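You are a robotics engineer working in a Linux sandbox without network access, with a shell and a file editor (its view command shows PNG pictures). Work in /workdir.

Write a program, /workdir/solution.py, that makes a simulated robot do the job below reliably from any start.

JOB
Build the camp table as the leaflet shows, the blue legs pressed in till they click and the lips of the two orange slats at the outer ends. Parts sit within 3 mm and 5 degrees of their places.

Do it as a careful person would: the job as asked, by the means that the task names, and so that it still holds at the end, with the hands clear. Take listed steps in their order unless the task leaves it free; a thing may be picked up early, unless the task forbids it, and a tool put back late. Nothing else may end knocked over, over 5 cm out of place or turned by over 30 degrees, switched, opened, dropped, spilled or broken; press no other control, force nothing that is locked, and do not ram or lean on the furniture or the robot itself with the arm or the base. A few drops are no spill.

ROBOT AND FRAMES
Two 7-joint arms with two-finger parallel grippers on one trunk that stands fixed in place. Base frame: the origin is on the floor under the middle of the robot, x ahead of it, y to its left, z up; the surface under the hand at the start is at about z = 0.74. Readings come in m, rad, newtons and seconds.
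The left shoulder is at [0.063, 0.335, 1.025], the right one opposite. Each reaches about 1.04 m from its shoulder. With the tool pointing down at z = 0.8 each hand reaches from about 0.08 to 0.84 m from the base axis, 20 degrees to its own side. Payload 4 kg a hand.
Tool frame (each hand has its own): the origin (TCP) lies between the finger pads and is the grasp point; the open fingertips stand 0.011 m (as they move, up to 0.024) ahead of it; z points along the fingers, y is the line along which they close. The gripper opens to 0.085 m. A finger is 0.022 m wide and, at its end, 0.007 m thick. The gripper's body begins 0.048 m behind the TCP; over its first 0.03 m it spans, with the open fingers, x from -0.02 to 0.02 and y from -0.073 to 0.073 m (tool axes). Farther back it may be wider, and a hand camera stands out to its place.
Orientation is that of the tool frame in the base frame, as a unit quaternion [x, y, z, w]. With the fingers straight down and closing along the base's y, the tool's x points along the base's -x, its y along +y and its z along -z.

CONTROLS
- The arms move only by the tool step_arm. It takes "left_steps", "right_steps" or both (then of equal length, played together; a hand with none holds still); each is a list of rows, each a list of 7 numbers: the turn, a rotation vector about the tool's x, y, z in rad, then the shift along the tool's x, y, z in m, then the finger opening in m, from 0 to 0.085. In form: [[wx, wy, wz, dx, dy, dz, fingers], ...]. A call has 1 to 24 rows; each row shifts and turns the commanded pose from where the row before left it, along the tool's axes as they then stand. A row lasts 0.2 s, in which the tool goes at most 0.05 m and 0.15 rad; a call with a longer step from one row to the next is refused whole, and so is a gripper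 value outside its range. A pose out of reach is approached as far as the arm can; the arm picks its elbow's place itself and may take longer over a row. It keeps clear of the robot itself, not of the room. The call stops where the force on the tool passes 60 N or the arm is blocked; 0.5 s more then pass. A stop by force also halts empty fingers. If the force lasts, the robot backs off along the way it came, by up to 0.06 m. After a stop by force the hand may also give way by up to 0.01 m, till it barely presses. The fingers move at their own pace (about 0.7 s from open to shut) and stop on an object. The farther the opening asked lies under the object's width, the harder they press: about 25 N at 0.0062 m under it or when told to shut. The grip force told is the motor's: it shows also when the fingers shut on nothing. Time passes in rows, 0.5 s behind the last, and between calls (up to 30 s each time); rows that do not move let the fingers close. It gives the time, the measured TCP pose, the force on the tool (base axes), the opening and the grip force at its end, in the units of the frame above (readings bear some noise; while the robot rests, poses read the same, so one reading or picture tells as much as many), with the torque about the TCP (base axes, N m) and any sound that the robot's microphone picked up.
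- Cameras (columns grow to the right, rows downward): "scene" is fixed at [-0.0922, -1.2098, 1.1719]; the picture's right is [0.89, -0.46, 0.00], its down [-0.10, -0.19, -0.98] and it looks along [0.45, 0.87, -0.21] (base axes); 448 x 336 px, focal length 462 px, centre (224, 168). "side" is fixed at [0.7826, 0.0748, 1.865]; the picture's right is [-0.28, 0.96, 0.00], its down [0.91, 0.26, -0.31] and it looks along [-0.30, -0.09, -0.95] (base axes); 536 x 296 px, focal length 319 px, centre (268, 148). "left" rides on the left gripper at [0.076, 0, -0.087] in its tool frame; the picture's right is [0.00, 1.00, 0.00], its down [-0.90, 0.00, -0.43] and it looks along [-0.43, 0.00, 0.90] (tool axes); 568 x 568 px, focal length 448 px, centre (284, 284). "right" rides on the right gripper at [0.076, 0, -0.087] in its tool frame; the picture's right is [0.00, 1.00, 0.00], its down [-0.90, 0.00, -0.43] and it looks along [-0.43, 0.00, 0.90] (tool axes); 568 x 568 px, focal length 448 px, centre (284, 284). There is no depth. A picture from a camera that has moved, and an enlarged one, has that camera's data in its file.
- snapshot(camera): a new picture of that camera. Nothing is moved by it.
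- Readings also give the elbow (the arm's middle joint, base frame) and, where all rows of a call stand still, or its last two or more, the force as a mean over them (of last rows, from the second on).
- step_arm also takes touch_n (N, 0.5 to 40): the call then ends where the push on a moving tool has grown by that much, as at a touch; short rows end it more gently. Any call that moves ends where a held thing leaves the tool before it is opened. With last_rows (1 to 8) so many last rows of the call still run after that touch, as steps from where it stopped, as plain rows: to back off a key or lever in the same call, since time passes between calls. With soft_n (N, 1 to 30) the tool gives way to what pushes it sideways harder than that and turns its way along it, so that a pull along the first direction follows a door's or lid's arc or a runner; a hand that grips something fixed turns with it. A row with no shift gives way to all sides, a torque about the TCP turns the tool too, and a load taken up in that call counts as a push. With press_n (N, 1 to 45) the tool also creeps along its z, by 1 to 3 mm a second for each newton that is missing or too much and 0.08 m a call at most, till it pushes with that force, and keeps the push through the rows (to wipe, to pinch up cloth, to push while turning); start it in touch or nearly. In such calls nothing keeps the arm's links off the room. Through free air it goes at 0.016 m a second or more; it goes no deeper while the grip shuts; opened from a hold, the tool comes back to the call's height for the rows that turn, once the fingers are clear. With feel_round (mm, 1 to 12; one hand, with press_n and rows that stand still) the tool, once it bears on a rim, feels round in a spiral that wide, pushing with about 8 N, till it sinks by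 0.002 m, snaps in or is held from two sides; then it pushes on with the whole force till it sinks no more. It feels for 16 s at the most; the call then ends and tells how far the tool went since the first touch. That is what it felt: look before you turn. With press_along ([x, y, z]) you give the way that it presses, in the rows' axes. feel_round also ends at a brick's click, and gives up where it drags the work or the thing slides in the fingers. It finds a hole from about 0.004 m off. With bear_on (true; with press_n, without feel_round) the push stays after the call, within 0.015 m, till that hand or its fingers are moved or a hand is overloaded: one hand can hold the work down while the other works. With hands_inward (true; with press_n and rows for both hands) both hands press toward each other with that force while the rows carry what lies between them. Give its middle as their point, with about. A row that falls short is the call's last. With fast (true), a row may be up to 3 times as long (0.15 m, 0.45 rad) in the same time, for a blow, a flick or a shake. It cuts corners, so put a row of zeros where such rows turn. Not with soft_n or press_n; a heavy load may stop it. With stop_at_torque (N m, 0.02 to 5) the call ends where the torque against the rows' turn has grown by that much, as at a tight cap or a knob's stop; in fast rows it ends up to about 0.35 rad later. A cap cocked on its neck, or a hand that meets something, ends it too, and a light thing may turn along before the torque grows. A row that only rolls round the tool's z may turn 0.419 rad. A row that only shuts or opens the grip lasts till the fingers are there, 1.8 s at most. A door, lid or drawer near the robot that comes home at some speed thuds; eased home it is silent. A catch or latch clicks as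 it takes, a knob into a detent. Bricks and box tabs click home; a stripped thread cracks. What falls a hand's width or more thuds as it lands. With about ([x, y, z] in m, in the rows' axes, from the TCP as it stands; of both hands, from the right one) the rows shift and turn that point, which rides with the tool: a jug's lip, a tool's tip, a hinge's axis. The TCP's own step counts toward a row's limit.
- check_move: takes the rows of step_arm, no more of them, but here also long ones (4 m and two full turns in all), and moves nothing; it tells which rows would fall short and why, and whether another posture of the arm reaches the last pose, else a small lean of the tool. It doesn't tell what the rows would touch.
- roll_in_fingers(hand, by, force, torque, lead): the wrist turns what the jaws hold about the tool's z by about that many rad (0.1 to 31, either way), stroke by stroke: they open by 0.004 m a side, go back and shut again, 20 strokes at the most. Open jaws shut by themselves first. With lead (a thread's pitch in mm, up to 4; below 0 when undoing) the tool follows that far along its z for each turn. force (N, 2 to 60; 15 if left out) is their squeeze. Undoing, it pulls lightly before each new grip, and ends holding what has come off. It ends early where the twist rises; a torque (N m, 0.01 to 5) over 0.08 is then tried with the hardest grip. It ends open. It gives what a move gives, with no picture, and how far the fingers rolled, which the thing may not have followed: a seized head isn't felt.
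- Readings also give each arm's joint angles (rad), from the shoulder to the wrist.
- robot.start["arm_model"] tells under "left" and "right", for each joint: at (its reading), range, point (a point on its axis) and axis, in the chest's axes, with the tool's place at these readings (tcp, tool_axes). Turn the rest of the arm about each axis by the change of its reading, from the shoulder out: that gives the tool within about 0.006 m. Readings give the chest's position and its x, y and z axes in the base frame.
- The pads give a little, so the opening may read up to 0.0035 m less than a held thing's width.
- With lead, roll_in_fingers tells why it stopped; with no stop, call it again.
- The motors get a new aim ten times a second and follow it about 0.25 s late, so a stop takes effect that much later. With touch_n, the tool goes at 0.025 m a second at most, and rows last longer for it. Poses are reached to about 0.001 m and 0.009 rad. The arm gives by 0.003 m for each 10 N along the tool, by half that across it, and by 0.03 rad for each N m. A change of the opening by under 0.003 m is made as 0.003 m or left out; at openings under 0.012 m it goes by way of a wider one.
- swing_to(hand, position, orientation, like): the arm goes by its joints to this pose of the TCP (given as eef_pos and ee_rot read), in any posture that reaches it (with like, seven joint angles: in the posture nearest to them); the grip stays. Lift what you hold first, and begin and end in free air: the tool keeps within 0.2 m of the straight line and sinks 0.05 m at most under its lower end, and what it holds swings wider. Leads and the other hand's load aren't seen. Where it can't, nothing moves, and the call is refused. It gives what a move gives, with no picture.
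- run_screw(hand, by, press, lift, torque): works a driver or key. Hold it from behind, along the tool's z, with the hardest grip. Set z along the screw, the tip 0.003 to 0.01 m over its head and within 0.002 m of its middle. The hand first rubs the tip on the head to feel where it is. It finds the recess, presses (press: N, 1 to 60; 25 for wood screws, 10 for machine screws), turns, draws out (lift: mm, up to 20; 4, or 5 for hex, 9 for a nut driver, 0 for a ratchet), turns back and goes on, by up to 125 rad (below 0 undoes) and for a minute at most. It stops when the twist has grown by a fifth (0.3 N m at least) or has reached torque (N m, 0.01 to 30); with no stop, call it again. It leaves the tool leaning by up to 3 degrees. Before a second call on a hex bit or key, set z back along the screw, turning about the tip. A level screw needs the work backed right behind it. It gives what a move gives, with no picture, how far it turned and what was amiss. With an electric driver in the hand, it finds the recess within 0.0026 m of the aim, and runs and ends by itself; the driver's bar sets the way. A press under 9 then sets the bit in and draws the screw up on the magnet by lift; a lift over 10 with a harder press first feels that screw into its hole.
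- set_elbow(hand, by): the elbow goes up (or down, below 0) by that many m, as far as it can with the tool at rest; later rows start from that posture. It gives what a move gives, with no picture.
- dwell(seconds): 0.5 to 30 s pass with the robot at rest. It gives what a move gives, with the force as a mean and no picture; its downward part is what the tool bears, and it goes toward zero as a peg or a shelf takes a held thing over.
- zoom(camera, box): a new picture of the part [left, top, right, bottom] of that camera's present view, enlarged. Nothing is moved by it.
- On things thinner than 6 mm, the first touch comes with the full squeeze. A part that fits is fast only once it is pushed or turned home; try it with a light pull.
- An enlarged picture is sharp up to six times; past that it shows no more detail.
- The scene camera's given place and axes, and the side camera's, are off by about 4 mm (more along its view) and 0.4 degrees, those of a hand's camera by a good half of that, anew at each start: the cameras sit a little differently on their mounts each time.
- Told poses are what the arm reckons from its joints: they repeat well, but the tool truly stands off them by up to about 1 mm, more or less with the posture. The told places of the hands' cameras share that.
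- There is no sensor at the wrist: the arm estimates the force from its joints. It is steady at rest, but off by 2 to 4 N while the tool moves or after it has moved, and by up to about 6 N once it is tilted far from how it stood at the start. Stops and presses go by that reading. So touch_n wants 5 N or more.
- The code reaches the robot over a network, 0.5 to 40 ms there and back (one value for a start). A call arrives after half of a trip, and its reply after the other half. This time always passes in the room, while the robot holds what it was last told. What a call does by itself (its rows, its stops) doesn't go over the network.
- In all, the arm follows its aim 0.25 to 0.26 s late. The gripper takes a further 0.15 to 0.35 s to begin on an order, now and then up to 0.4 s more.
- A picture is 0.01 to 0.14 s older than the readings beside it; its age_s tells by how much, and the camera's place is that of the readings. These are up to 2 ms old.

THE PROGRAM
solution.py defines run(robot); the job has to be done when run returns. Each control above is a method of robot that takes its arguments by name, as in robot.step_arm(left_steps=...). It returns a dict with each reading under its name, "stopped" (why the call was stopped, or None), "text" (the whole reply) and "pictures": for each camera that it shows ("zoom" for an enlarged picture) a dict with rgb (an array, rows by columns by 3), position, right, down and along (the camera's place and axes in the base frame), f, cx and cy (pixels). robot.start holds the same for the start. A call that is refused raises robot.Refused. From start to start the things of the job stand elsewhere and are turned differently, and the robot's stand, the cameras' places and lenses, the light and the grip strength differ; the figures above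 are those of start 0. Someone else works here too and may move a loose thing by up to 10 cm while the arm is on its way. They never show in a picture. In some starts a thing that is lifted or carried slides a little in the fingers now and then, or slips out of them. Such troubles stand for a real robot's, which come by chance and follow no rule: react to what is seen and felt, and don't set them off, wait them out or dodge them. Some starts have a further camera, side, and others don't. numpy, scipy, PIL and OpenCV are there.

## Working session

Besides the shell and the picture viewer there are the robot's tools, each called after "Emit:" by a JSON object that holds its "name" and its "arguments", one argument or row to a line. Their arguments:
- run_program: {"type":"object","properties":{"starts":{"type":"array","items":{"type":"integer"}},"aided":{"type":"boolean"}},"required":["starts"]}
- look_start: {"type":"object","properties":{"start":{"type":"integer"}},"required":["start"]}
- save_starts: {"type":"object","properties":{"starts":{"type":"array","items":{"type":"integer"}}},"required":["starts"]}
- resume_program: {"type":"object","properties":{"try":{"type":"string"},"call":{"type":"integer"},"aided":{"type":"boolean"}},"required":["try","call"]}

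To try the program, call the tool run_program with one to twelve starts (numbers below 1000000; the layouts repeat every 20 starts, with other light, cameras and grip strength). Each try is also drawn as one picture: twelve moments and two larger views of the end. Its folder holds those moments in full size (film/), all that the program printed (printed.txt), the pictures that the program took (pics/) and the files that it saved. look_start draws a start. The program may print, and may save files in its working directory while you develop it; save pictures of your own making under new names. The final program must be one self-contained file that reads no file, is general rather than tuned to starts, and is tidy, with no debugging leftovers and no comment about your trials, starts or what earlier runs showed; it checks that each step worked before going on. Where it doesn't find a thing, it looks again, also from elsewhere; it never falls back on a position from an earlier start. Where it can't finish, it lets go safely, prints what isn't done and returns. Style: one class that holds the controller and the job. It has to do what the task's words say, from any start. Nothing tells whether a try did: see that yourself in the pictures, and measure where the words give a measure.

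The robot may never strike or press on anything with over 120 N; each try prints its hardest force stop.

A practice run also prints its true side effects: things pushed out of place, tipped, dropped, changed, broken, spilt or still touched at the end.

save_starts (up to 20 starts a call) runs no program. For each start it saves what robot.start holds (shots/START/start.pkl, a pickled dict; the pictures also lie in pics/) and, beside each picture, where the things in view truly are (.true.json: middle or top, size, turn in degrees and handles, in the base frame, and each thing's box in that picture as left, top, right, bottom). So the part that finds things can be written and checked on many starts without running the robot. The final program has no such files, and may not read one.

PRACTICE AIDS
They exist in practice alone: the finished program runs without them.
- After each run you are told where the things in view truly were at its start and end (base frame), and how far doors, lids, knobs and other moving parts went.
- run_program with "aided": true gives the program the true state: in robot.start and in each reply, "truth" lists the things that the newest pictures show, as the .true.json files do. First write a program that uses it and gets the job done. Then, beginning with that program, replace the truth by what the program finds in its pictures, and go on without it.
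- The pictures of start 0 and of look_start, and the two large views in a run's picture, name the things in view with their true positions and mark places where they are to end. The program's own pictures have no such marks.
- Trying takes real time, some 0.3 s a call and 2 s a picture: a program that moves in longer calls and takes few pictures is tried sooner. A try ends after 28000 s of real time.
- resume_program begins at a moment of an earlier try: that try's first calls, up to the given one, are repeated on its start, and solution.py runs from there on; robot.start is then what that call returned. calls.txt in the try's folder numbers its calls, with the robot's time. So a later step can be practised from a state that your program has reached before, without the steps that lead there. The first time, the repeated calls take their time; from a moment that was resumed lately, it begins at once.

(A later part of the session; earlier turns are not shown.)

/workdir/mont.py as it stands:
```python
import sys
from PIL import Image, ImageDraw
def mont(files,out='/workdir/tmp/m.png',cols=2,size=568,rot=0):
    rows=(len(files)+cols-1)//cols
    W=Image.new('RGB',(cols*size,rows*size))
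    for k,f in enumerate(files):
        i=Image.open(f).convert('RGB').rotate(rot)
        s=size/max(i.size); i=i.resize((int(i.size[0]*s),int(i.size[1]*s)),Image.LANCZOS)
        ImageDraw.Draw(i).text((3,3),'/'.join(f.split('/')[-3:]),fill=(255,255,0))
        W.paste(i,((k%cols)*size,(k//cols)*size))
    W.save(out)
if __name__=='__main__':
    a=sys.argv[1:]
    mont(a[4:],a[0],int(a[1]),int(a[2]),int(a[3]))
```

Emit:
{"name": "run_program", "arguments": {
  "starts": [42,43,45,50,53,57,58,59]
}}

```text
start 42: the program ran to its end; ended at 27 s after 15 calls; force stops 0; side effects: none; picture: runs/010_start42/film.png
truly, at the start (base frame, m): table spine middle [0.429, -0.078, 0.767], turned 176.0 degrees; black table skid middle [0.683, 0.315, 0.752], turned 3.0 degrees; pegged table rail middle [0.586, 0.014, 0.77], turned -90.0 degrees; black table skid middle [0.694, -0.32, 0.752], turned -179.0 degrees; pegged table rail middle [0.636, 0.014, 0.77], turned -90.0 degrees; bamboo slat middle [0.449, 0.418, 0.769], turned -90.0 degrees; bamboo slat middle [0.449, 0.35, 0.769], turned -90.0 degrees; bamboo slat middle [0.45, 0.282, 0.769], turned -90.0 degrees; bamboo slat middle [0.452, -0.168, 0.769], turned -90.0 degrees; bamboo slat middle [0.453, -0.236, 0.769], turned -90.0 degrees; orange edge slat middle [0.45, 0.214, 0.773], turned -90.0 degrees; orange edge slat middle [0.453, -0.304, 0.773], turned -90.0 degrees; blue table leg middle [0.369, -0.378, 0.813], turned -90.0 degrees; blue table leg middle [0.424, -0.377, 0.813], turned -90.0 degrees; blue table leg middle [0.479, -0.377, 0.813], turned -90.0 degrees; blue table leg middle [0.534, -0.377, 0.813], turned -90.0 degrees
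truly, at the end (base frame, m): table spine middle [0.429, -0.078, 0.767], turned 176.0 degrees; black table skid middle [0.683, 0.315, 0.752], turned 3.0 degrees; pegged table rail middle [0.586, 0.014, 0.77], turned -90.0 degrees; black table skid middle [0.694, -0.32, 0.752], turned -179.0 degrees; pegged table rail middle [0.636, 0.014, 0.77], turned -90.0 degrees; bamboo slat middle [0.449, 0.418, 0.769], turned -90.0 degrees; bamboo slat middle [0.449, 0.35, 0.769], turned -90.0 degrees; bamboo slat middle [0.45, 0.282, 0.769], turned -90.0 degrees; bamboo slat middle [0.452, -0.168, 0.769], turned -90.0 degrees; bamboo slat middle [0.453, -0.236, 0.769], turned -90.0 degrees; orange edge slat middle [0.45, 0.214, 0.773], turned -90.0 degrees; orange edge slat middle [0.453, -0.304, 0.773], turned -90.0 degrees; blue table leg middle [0.369, -0.378, 0.813], turned -90.0 degrees; blue table leg middle [0.424, -0.377, 0.813], turned -90.0 degrees; blue table leg middle [0.479, -0.377, 0.813], turned -90.0 degrees; blue table leg middle [0.534, -0.377, 0.813], turned -90.0 degrees

start 43: the program ran to its end; ended at 30 s after 15 calls; force stops 0; side effects: none; picture: runs/010_start43/film.png
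truly, at the start (base frame, m): table spine middle [0.534, 0.044, 0.767], turned 35.0 degrees; black table skid middle [0.823, 0.437, 0.761], turned -101.0 degrees; pegged table rail middle [0.695, 0.099, 0.77], turned -91.0 degrees; black table skid middle [0.83, -0.196, 0.76], turned -120.0 degrees; pegged table rail middle [0.787, 0.038, 0.749], turned 91.0 degrees; bamboo slat middle [0.565, 0.506, 0.769], turned -91.0 degrees; bamboo slat middle [0.564, 0.438, 0.769], turned -91.0 degrees; bamboo slat middle [0.563, 0.37, 0.769], turned -91.0 degrees; bamboo slat middle [0.558, -0.08, 0.769], turned -91.0 degrees; bamboo slat middle [0.557, -0.148, 0.769], turned -91.0 degrees; orange edge slat middle [0.563, 0.302, 0.773], turned -91.0 degrees; orange edge slat middle [0.556, -0.216, 0.773], turned -91.0 degrees; blue table leg middle [0.47, -0.288, 0.813], turned -91.0 degrees; blue table leg middle [0.525, -0.289, 0.813], turned -91.0 degrees; blue table leg middle [0.58, -0.289, 0.813], turned -91.0 degrees; blue table leg middle [0.635, -0.29, 0.813], turned -91.0 degrees
truly, at the end (base frame, m): table spine middle [0.534, 0.044, 0.767], turned 35.0 degrees; black table skid middle [0.823, 0.437, 0.761], turned -101.0 degrees; pegged table rail middle [0.695, 0.099, 0.77], turned -91.0 degrees; black table skid middle [0.83, -0.196, 0.76], turned -120.0 degrees; pegged table rail middle [0.787, 0.038, 0.749], turned 91.0 degrees; bamboo slat middle [0.565, 0.506, 0.769], turned -91.0 degrees; bamboo slat middle [0.564, 0.438, 0.769], turned -91.0 degrees; bamboo slat middle [0.563, 0.37, 0.769], turned -91.0 degrees; bamboo slat middle [0.558, -0.08, 0.769], turned -91.0 degrees; bamboo slat middle [0.557, -0.148, 0.769], turned -91.0 degrees; orange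 edge slat middle [0.563, 0.302, 0.773], turned -91.0 degrees; orange edge slat middle [0.556, -0.216, 0.773], turned -91.0 degrees; blue table leg middle [0.47, -0.288, 0.813], turned -91.0 degrees; blue table leg middle [0.525, -0.289, 0.813], turned -91.0 degrees; blue table leg middle [0.58, -0.289, 0.813], turned -91.0 degrees; blue table leg middle [0.635, -0.29, 0.813], turned -91.0 degrees

start 45: the program ran to its end; ended at 30 s after 15 calls; force stops 0; side effects: none; picture: runs/010_start45/film.png
truly, at the start (base frame, m): table spine middle [0.443, 0.098, 0.767], turned -122.0 degrees; black table skid middle [0.686, 0.357, 0.765], turned 112.0 degrees; pegged table rail middle [0.603, 0.09, 0.77], turned -90.0 degrees; black table skid middle [0.72, -0.241, 0.752], turned 15.0 degrees; pegged table rail middle [0.653, 0.09, 0.77], turned -90.0 degrees; bamboo slat middle [0.468, 0.495, 0.769], turned -90.0 degrees; bamboo slat middle [0.468, 0.427, 0.769], turned -90.0 degrees; bamboo slat middle [0.468, 0.359, 0.769], turned -90.0 degrees; bamboo slat middle [0.468, -0.091, 0.769], turned -90.0 degrees; bamboo slat middle [0.468, -0.159, 0.769], turned -90.0 degrees; orange edge slat middle [0.468, 0.291, 0.773], turned -90.0 degrees; orange edge slat middle [0.468, -0.227, 0.773], turned -90.0 degrees; blue table leg middle [0.383, -0.3, 0.813], turned -90.0 degrees; blue table leg middle [0.438, -0.3, 0.813], turned -90.0 degrees; blue table leg middle [0.493, -0.3, 0.813], turned -90.0 degrees; blue table leg middle [0.548, -0.3, 0.813], turned -90.0 degrees
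truly, at the end (base frame, m): table spine middle [0.443, 0.098, 0.767], turned -122.0 degrees; black table skid middle [0.686, 0.357, 0.765], turned 112.0 degrees; pegged table rail middle [0.603, 0.09, 0.77], turned -90.0 degrees; black table skid middle [0.72, -0.241, 0.752], turned 15.0 degrees; pegged table rail middle [0.653, 0.09, 0.77], turned -90.0 degrees; bamboo slat middle [0.468, 0.495, 0.769], turned -90.0 degrees; bamboo slat middle [0.468, 0.427, 0.769], turned -90.0 degrees; bamboo slat middle [0.468, 0.359, 0.769], turned -90.0 degrees; bamboo slat middle [0.468, -0.091, 0.769], turned -90.0 degrees; bamboo slat middle [0.468, -0.159, 0.769], turned -90.0 degrees; orange edge slat middle [0.468, 0.291, 0.773], turned -90.0 degrees; orange edge slat middle [0.468, -0.227, 0.773], turned -90.0 degrees; blue table leg middle [0.383, -0.3, 0.813], turned -90.0 degrees; blue table leg middle [0.438, -0.3, 0.813], turned -90.0 degrees; blue table leg middle [0.493, -0.3, 0.813], turned -90.0 degrees; blue table leg middle [0.548, -0.3, 0.813], turned -90.0 degrees

start 50: the program ran to its end; ended at 30 s after 15 calls; force stops 0; side effects: none; picture: runs/010_start50/film.png
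truly, at the start (base frame, m): table spine middle [0.501, -0.009, 0.767], turned 56.0 degrees; black table skid middle [0.827, 0.322, 0.761], turned -85.0 degrees; pegged table rail middle [0.688, -0.027, 0.77], turned -92.0 degrees; black table skid middle [0.793, -0.378, 0.752], turned -177.0 degrees; pegged table rail middle [0.738, -0.029, 0.77], turned -92.0 degrees; bamboo slat middle [0.564, 0.381, 0.769], turned -92.0 degrees; bamboo slat middle [0.562, 0.313, 0.769], turned -92.0 degrees; bamboo slat middle [0.56, 0.245, 0.769], turned -92.0 degrees; bamboo slat middle [0.548, -0.205, 0.769], turned -92.0 degrees; bamboo slat middle [0.546, -0.272, 0.769], turned -92.0 degrees; orange edge slat middle [0.558, 0.177, 0.773], turned -92.0 degrees; orange edge slat middle [0.544, -0.34, 0.773], turned -92.0 degrees; blue table leg middle [0.457, -0.411, 0.813], turned -92.0 degrees; blue table leg middle [0.512, -0.413, 0.813], turned -92.0 degrees; blue table leg middle [0.567, -0.414, 0.813], turned -92.0 degrees; blue table leg middle [0.622, -0.416, 0.813], turned -92.0 degrees
truly, at the end (base frame, m): table spine middle [0.501, -0.009, 0.767], turned 56.0 degrees; black table skid middle [0.827, 0.322, 0.761], turned -85.0 degrees; pegged table rail middle [0.688, -0.027, 0.77], turned -92.0 degrees; black table skid middle [0.793, -0.378, 0.752], turned -177.0 degrees; pegged table rail middle [0.738, -0.029, 0.77], turned -92.0 degrees; bamboo slat middle [0.564, 0.381, 0.769], turned -92.0 degrees; bamboo slat middle [0.562, 0.313, 0.769], turned -92.0 degrees; bamboo slat middle [0.56, 0.245, 0.769], turned -92.0 degrees; bamboo slat middle [0.548, -0.205, 0.769], turned -92.0 degrees; bamboo slat middle [0.546, -0.272, 0.769], turned -92.0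 degrees; orange edge slat middle [0.558, 0.177, 0.773], turned -92.0 degrees; orange edge slat middle [0.544, -0.34, 0.773], turned -92.0 degrees; blue table leg middle [0.457, -0.411, 0.813], turned -92.0 degrees; blue table leg middle [0.512, -0.413, 0.813], turned -92.0 degrees; blue table leg middle [0.567, -0.414, 0.813], turned -92.0 degrees; blue table leg middle [0.622, -0.416, 0.813], turned -92.0 degrees

start 53: the program ran to its end; ended at 29 s after 15 calls; force stops 0; side effects: none; picture: runs/010_start53/film.png
truly, at the start (base frame, m): table spine middle [0.551, 0.105, 0.767], turned -108.0 degrees; black table skid middle [0.786, 0.41, 0.76], turned 54.0 degrees; pegged table rail middle [0.653, 0.09, 0.77], turned -90.0 degrees; black table skid middle [0.778, -0.208, 0.76], turned 130.0 degrees; pegged table rail middle [0.703, 0.09, 0.77], turned -90.0 degrees; bamboo slat middle [0.518, 0.495, 0.769], turned -90.0 degrees; bamboo slat middle [0.518, 0.427, 0.769], turned -90.0 degrees; bamboo slat middle [0.518, 0.359, 0.769], turned -90.0 degrees; bamboo slat middle [0.518, -0.091, 0.769], turned -90.0 degrees; bamboo slat middle [0.518, -0.159, 0.769], turned -90.0 degrees; orange edge slat middle [0.518, 0.291, 0.773], turned -90.0 degrees; orange edge slat middle [0.518, -0.227, 0.773], turned -90.0 degrees; blue table leg middle [0.433, -0.3, 0.813], turned -90.0 degrees; blue table leg middle [0.488, -0.3, 0.813], turned -90.0 degrees; blue table leg middle [0.543, -0.3, 0.813], turned -90.0 degrees; blue table leg middle [0.598, -0.3, 0.813], turned -90.0 degrees
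truly, at the end (base frame, m): table spine middle [0.551, 0.105, 0.767], turned -108.0 degrees; black table skid middle [0.786, 0.41, 0.76], turned 54.0 degrees; pegged table rail middle [0.653, 0.09, 0.77], turned -90.0 degrees; black table skid middle [0.778, -0.208, 0.76], turned 130.0 degrees; pegged table rail middle [0.703, 0.09, 0.77], turned -90.0 degrees; bamboo slat middle [0.518, 0.495, 0.769], turned -90.0 degrees; bamboo slat middle [0.518, 0.427, 0.769], turned -90.0 degrees; bamboo slat middle [0.518, 0.359, 0.769], turned -90.0 degrees; bamboo slat middle [0.518, -0.091, 0.769], turned -90.0 degrees; bamboo slat middle [0.518, -0.159, 0.769], turned -90.0 degrees; orange edge slat middle [0.518, 0.291, 0.773], turned -90.0 degrees; orange edge slat middle [0.518, -0.227, 0.773], turned -90.0 degrees; blue table leg middle [0.433, -0.3, 0.813], turned -90.0 degrees; blue table leg middle [0.488, -0.3, 0.813], turned -90.0 degrees; blue table leg middle [0.543, -0.3, 0.813], turned -90.0 degrees; blue table leg middle [0.598, -0.3, 0.813], turned -90.0 degrees

start 57: the program ran to its end; ended at 29 s after 15 calls; force stops 0; side effects: none; picture: runs/010_start57/film.png
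truly, at the start (base frame, m): table spine middle [0.464, 0.017, 0.767], turned -105.0 degrees; black table skid middle [0.705, 0.412, 0.752], turned 170.0 degrees; pegged table rail middle [0.603, 0.04, 0.77], turned -90.0 degrees; black table skid middle [0.688, -0.274, 0.765], turned 79.0 degrees; pegged table rail middle [0.658, -0.004, 0.77], turned 88.0 degrees; bamboo slat middle [0.468, 0.445, 0.769], turned -90.0 degrees; bamboo slat middle [0.468, 0.377, 0.769], turned -90.0 degrees; bamboo slat middle [0.468, 0.309, 0.769], turned -90.0 degrees; bamboo slat middle [0.468, -0.141, 0.769], turned -90.0 degrees; bamboo slat middle [0.468, -0.209, 0.769], turned -90.0 degrees; orange edge slat middle [0.468, 0.241, 0.773], turned -90.0 degrees; orange edge slat middle [0.468, -0.277, 0.773], turned -90.0 degrees; blue table leg middle [0.383, -0.35, 0.813], turned -90.0 degrees; blue table leg middle [0.438, -0.35, 0.813], turned -90.0 degrees; blue table leg middle [0.493, -0.35, 0.813], turned -90.0 degrees; blue table leg middle [0.548, -0.35, 0.813], turned -90.0 degrees
truly, at the end (base frame, m): table spine middle [0.464, 0.017, 0.767], turned -105.0 degrees; black table skid middle [0.705, 0.412, 0.752], turned 170.0 degrees; pegged table rail middle [0.603, 0.04, 0.77], turned -90.0 degrees; black table skid middle [0.688, -0.274, 0.765], turned 79.0 degrees; pegged table rail middle [0.658, -0.004, 0.77], turned 88.0 degrees; bamboo slat middle [0.468, 0.445, 0.769], turned -90.0 degrees; bamboo slat middle [0.468, 0.377, 0.769], turned -90.0 degrees; bamboo slat middle [0.468, 0.309, 0.769], turned -90.0 degrees; bamboo slat middle [0.468, -0.141, 0.769], turned -90.0 degrees; bamboo slat middle [0.468, -0.209, 0.769], turned -90.0 degrees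; orange edge slat middle [0.468, 0.241, 0.773], turned -90.0 degrees; orange edge slat middle [0.468, -0.277, 0.773], turned -90.0 degrees; blue table leg middle [0.383, -0.35, 0.813], turned -90.0 degrees; blue table leg middle [0.438, -0.35, 0.813], turned -90.0 degrees; blue table leg middle [0.493, -0.35, 0.813], turned -90.0 degrees; blue table leg middle [0.548, -0.35, 0.813], turned -90.0 degrees

start 58: the program ran to its end; ended at 30 s after 15 calls; force stops 0; side effects: none; picture: runs/010_start58/film.png
truly, at the start (base frame, m): table spine middle [0.587, -0.041, 0.767], turned 64.0 degrees; black table skid middle [0.688, 0.316, 0.767], turned -5.0 degrees; pegged table rail middle [0.414, -0.033, 0.77], turned -113.0 degrees; black table skid middle [0.769, -0.384, 0.761], turned -112.0 degrees; pegged table rail middle [0.699, -0.046, 0.77], turned -90.0 degrees; bamboo slat middle [0.51, 0.358, 0.769], turned -90.0 degrees; bamboo slat middle [0.511, 0.29, 0.769], turned -90.0 degrees; bamboo slat middle [0.511, 0.222, 0.769], turned -90.0 degrees; bamboo slat middle [0.515, -0.228, 0.769], turned -90.0 degrees; bamboo slat middle [0.516, -0.296, 0.769], turned -90.0 degrees; orange edge slat middle [0.512, 0.154, 0.773], turned -90.0 degrees; orange edge slat middle [0.517, -0.364, 0.773], turned -90.0 degrees; blue table leg middle [0.432, -0.438, 0.813], turned -90.0 degrees; blue table leg middle [0.487, -0.437, 0.813], turned -90.0 degrees; blue table leg middle [0.542, -0.437, 0.813], turned -90.0 degrees; blue table leg middle [0.597, -0.436, 0.813], turned -90.0 degrees
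truly, at the end (base frame, m): table spine middle [0.587, -0.041, 0.767], turned 64.0 degrees; black table skid middle [0.688, 0.316, 0.767], turned -5.0 degrees; pegged table rail middle [0.414, -0.033, 0.77], turned -113.0 degrees; black table skid middle [0.769, -0.384, 0.761], turned -112.0 degrees; pegged table rail middle [0.699, -0.046, 0.77], turned -90.0 degrees; bamboo slat middle [0.51, 0.358, 0.769], turned -90.0 degrees; bamboo slat middle [0.511, 0.29, 0.769], turned -90.0 degrees; bamboo slat middle [0.511, 0.222, 0.769], turned -90.0 degrees; bamboo slat middle [0.515, -0.228, 0.769], turned -90.0 degrees; bamboo slat middle [0.516, -0.296, 0.769], turned -90.0 degrees; orange edge slat middle [0.512, 0.154, 0.773], turned -90.0 degrees; orange edge slat middle [0.517, -0.364, 0.773], turned -90.0 degrees; blue table leg middle [0.432, -0.438, 0.813], turned -90.0 degrees; blue table leg middle [0.487, -0.437, 0.813], turned -90.0 degrees; blue table leg middle [0.542, -0.437, 0.813], turned -90.0 degrees; blue table leg middle [0.597, -0.436, 0.813], turned -90.0 degrees

start 59: the program ran to its end; ended at 30 s after 15 calls; force stops 0; side effects: none; picture: runs/010_start59/film.png
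truly, at the start (base frame, m): table spine middle [0.279, 0.106, 0.767], turned 116.0 degrees; black table skid middle [0.618, 0.445, 0.752], turned -170.0 degrees; pegged table rail middle [0.492, -0.122, 0.77], turned -91.0 degrees; black table skid middle [0.524, -0.357, 0.767], turned 151.0 degrees; pegged table rail middle [0.548, 0.133, 0.77], turned -96.0 degrees; bamboo slat middle [0.355, 0.484, 0.769], turned -90.0 degrees; bamboo slat middle [0.355, 0.416, 0.769], turned -90.0 degrees; bamboo slat middle [0.356, 0.348, 0.769], turned -90.0 degrees; bamboo slat middle [0.356, -0.102, 0.769], turned -90.0 degrees; bamboo slat middle [0.357, -0.17, 0.769], turned -90.0 degrees; orange edge slat middle [0.356, 0.28, 0.773], turned -90.0 degrees; orange edge slat middle [0.357, -0.238, 0.773], turned -90.0 degrees; blue table leg middle [0.272, -0.311, 0.813], turned -90.0 degrees; blue table leg middle [0.327, -0.311, 0.813], turned -90.0 degrees; blue table leg middle [0.382, -0.311, 0.813], turned -90.0 degrees; blue table leg middle [0.437, -0.311, 0.813], turned -90.0 degrees
truly, at the end (base frame, m): table spine middle [0.279, 0.106, 0.767], turned 116.0 degrees; black table skid middle [0.618, 0.445, 0.752], turned -170.0 degrees; pegged table rail middle [0.492, -0.122, 0.77], turned -91.0 degrees; black table skid middle [0.524, -0.357, 0.767], turned 151.0 degrees; pegged table rail middle [0.548, 0.133, 0.77], turned -96.0 degrees; bamboo slat middle [0.355, 0.484, 0.769], turned -90.0 degrees; bamboo slat middle [0.355, 0.416, 0.769], turned -90.0 degrees; bamboo slat middle [0.356, 0.348, 0.769], turned -90.0 degrees; bamboo slat middle [0.356, -0.102, 0.769], turned -90.0 degrees; bamboo slat middle [0.357, -0.17, 0.769], turned -90.0 degrees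; orange edge slat middle [0.356, 0.28, 0.773], turned -90.0 degrees; orange edge slat middle [0.357, -0.238, 0.773], turned -90.0 degrees; blue table leg middle [0.272, -0.311, 0.813], turned -90.0 degrees; blue table leg middle [0.327, -0.311, 0.813], turned -90.0 degrees; blue table leg middle [0.382, -0.311, 0.813], turned -90.0 degrees; blue table leg middle [0.437, -0.311, 0.813], turned -90.0 degrees
```

```bash
cd /workdir; ls runs/009_start16/pics/*_left.png runs/007_start16/pics/*_{left,right,zoom}.png runs/003_start0/pics/*zoom.png 2>/dev/null | tr '\n' ' '
```

```text
runs/003_start0/pics/002_zoom.png runs/003_start0/pics/004_zoom.png runs/003_start0/pics/007_zoom.png runs/003_start0/pics/009_zoom.png runs/003_start0/pics/013_zoom.png runs/003_start0/pics/015_zoom.png runs/003_start0/pics/017_zoom.png runs/003_start0/pics/021_zoom.png runs/003_start0/pics/023_zoom.png runs/003_start0/pics/026_zoom.png runs/003_start0/pics/029_zoom.png runs/003_start0/pics/032_zoom.png runs/003_start0/pics/034_zoom.png runs/003_start0/pics/038_zoom.png runs/003_start0/pics/040_zoom.png runs/003_start0/pics/043_zoom.png runs/003_start0/pics/046_zoom.png runs/007_start16/pics/000_left.png runs/007_start16/pics/000_right.png runs/007_start16/pics/006_left.png runs/007_start16/pics/008_left.png runs/007_start16/pics/011_left.png runs/007_start16/pics/015_left.png runs/007_start16/pics/031_right.png runs/007_start16/pics/033_right.png runs/007_start16/pics/037_right.png runs/007_start16/pics/039_right.png runs/007_start16/pics/043_right.png runs/007_start16/pics/045_right.png runs/007_start16/pics/048_right.png runs/007_start16/pics/052_right.png runs/007_start16/pics/059_right.png runs/007_start16/pics/062_right.png runs/007_start16/pics/063_left.png runs/007_start16/pics/074_right.png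 runs/007_start16/pics/075_left.png runs/007_start16/pics/085_right.png runs/007_start16/pics/095_left.png runs/007_start16/pics/097_left.png runs/007_start16/pics/101_left.png runs/007_start16/pics/104_left.png runs/007_start16/pics/112_left.png runs/007_start16/pics/114_left.png runs/007_start16/pics/115_right.png runs/007_start16/pics/127_left.png runs/007_start16/pics/128_right.png runs/007_start16/pics/138_left.png runs/009_start16/pics/254_left.png runs/009_start16/pics/256_left.png runs/009_start16/pics/261_left.png runs/009_start16/pics/263_left.png runs/009_start16/pics/265_left.png runs/009_start16/pics/284_left.png runs/009_start16/pics/291_left.png runs/009_start16/pics/293_left.png runs/009_start16/pics/297_left.png runs/009_start16/pics/299_left.png runs/009_start16/pics/301_left.png runs/009_start16/pics/312_left.png runs/009_start16/pics/320_left.png runs/009_start16/pics/324_left.png runs/009_start16/pics/326_left.png runs/009_start16/pics/328_left.png runs/009_start16/pics/344_left.png runs/009_start16/pics/349_left.png runs/009_start16/pics/354_left.png runs/009_start16/pics/356_left.png runs/009_start16/pics/358_left.png runs/009_start16/pics/374_left.png 
```

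```bash
cd /workdir; python3 mont.py tmp/m.png 4 480 0 runs/007_start16/pics/{008_left,037_right,039_right,048_right,059_right,097_left}.png runs/009_start16/pics/{256,293,297,301,320,324}_left.png
```

```text
(no output)
```

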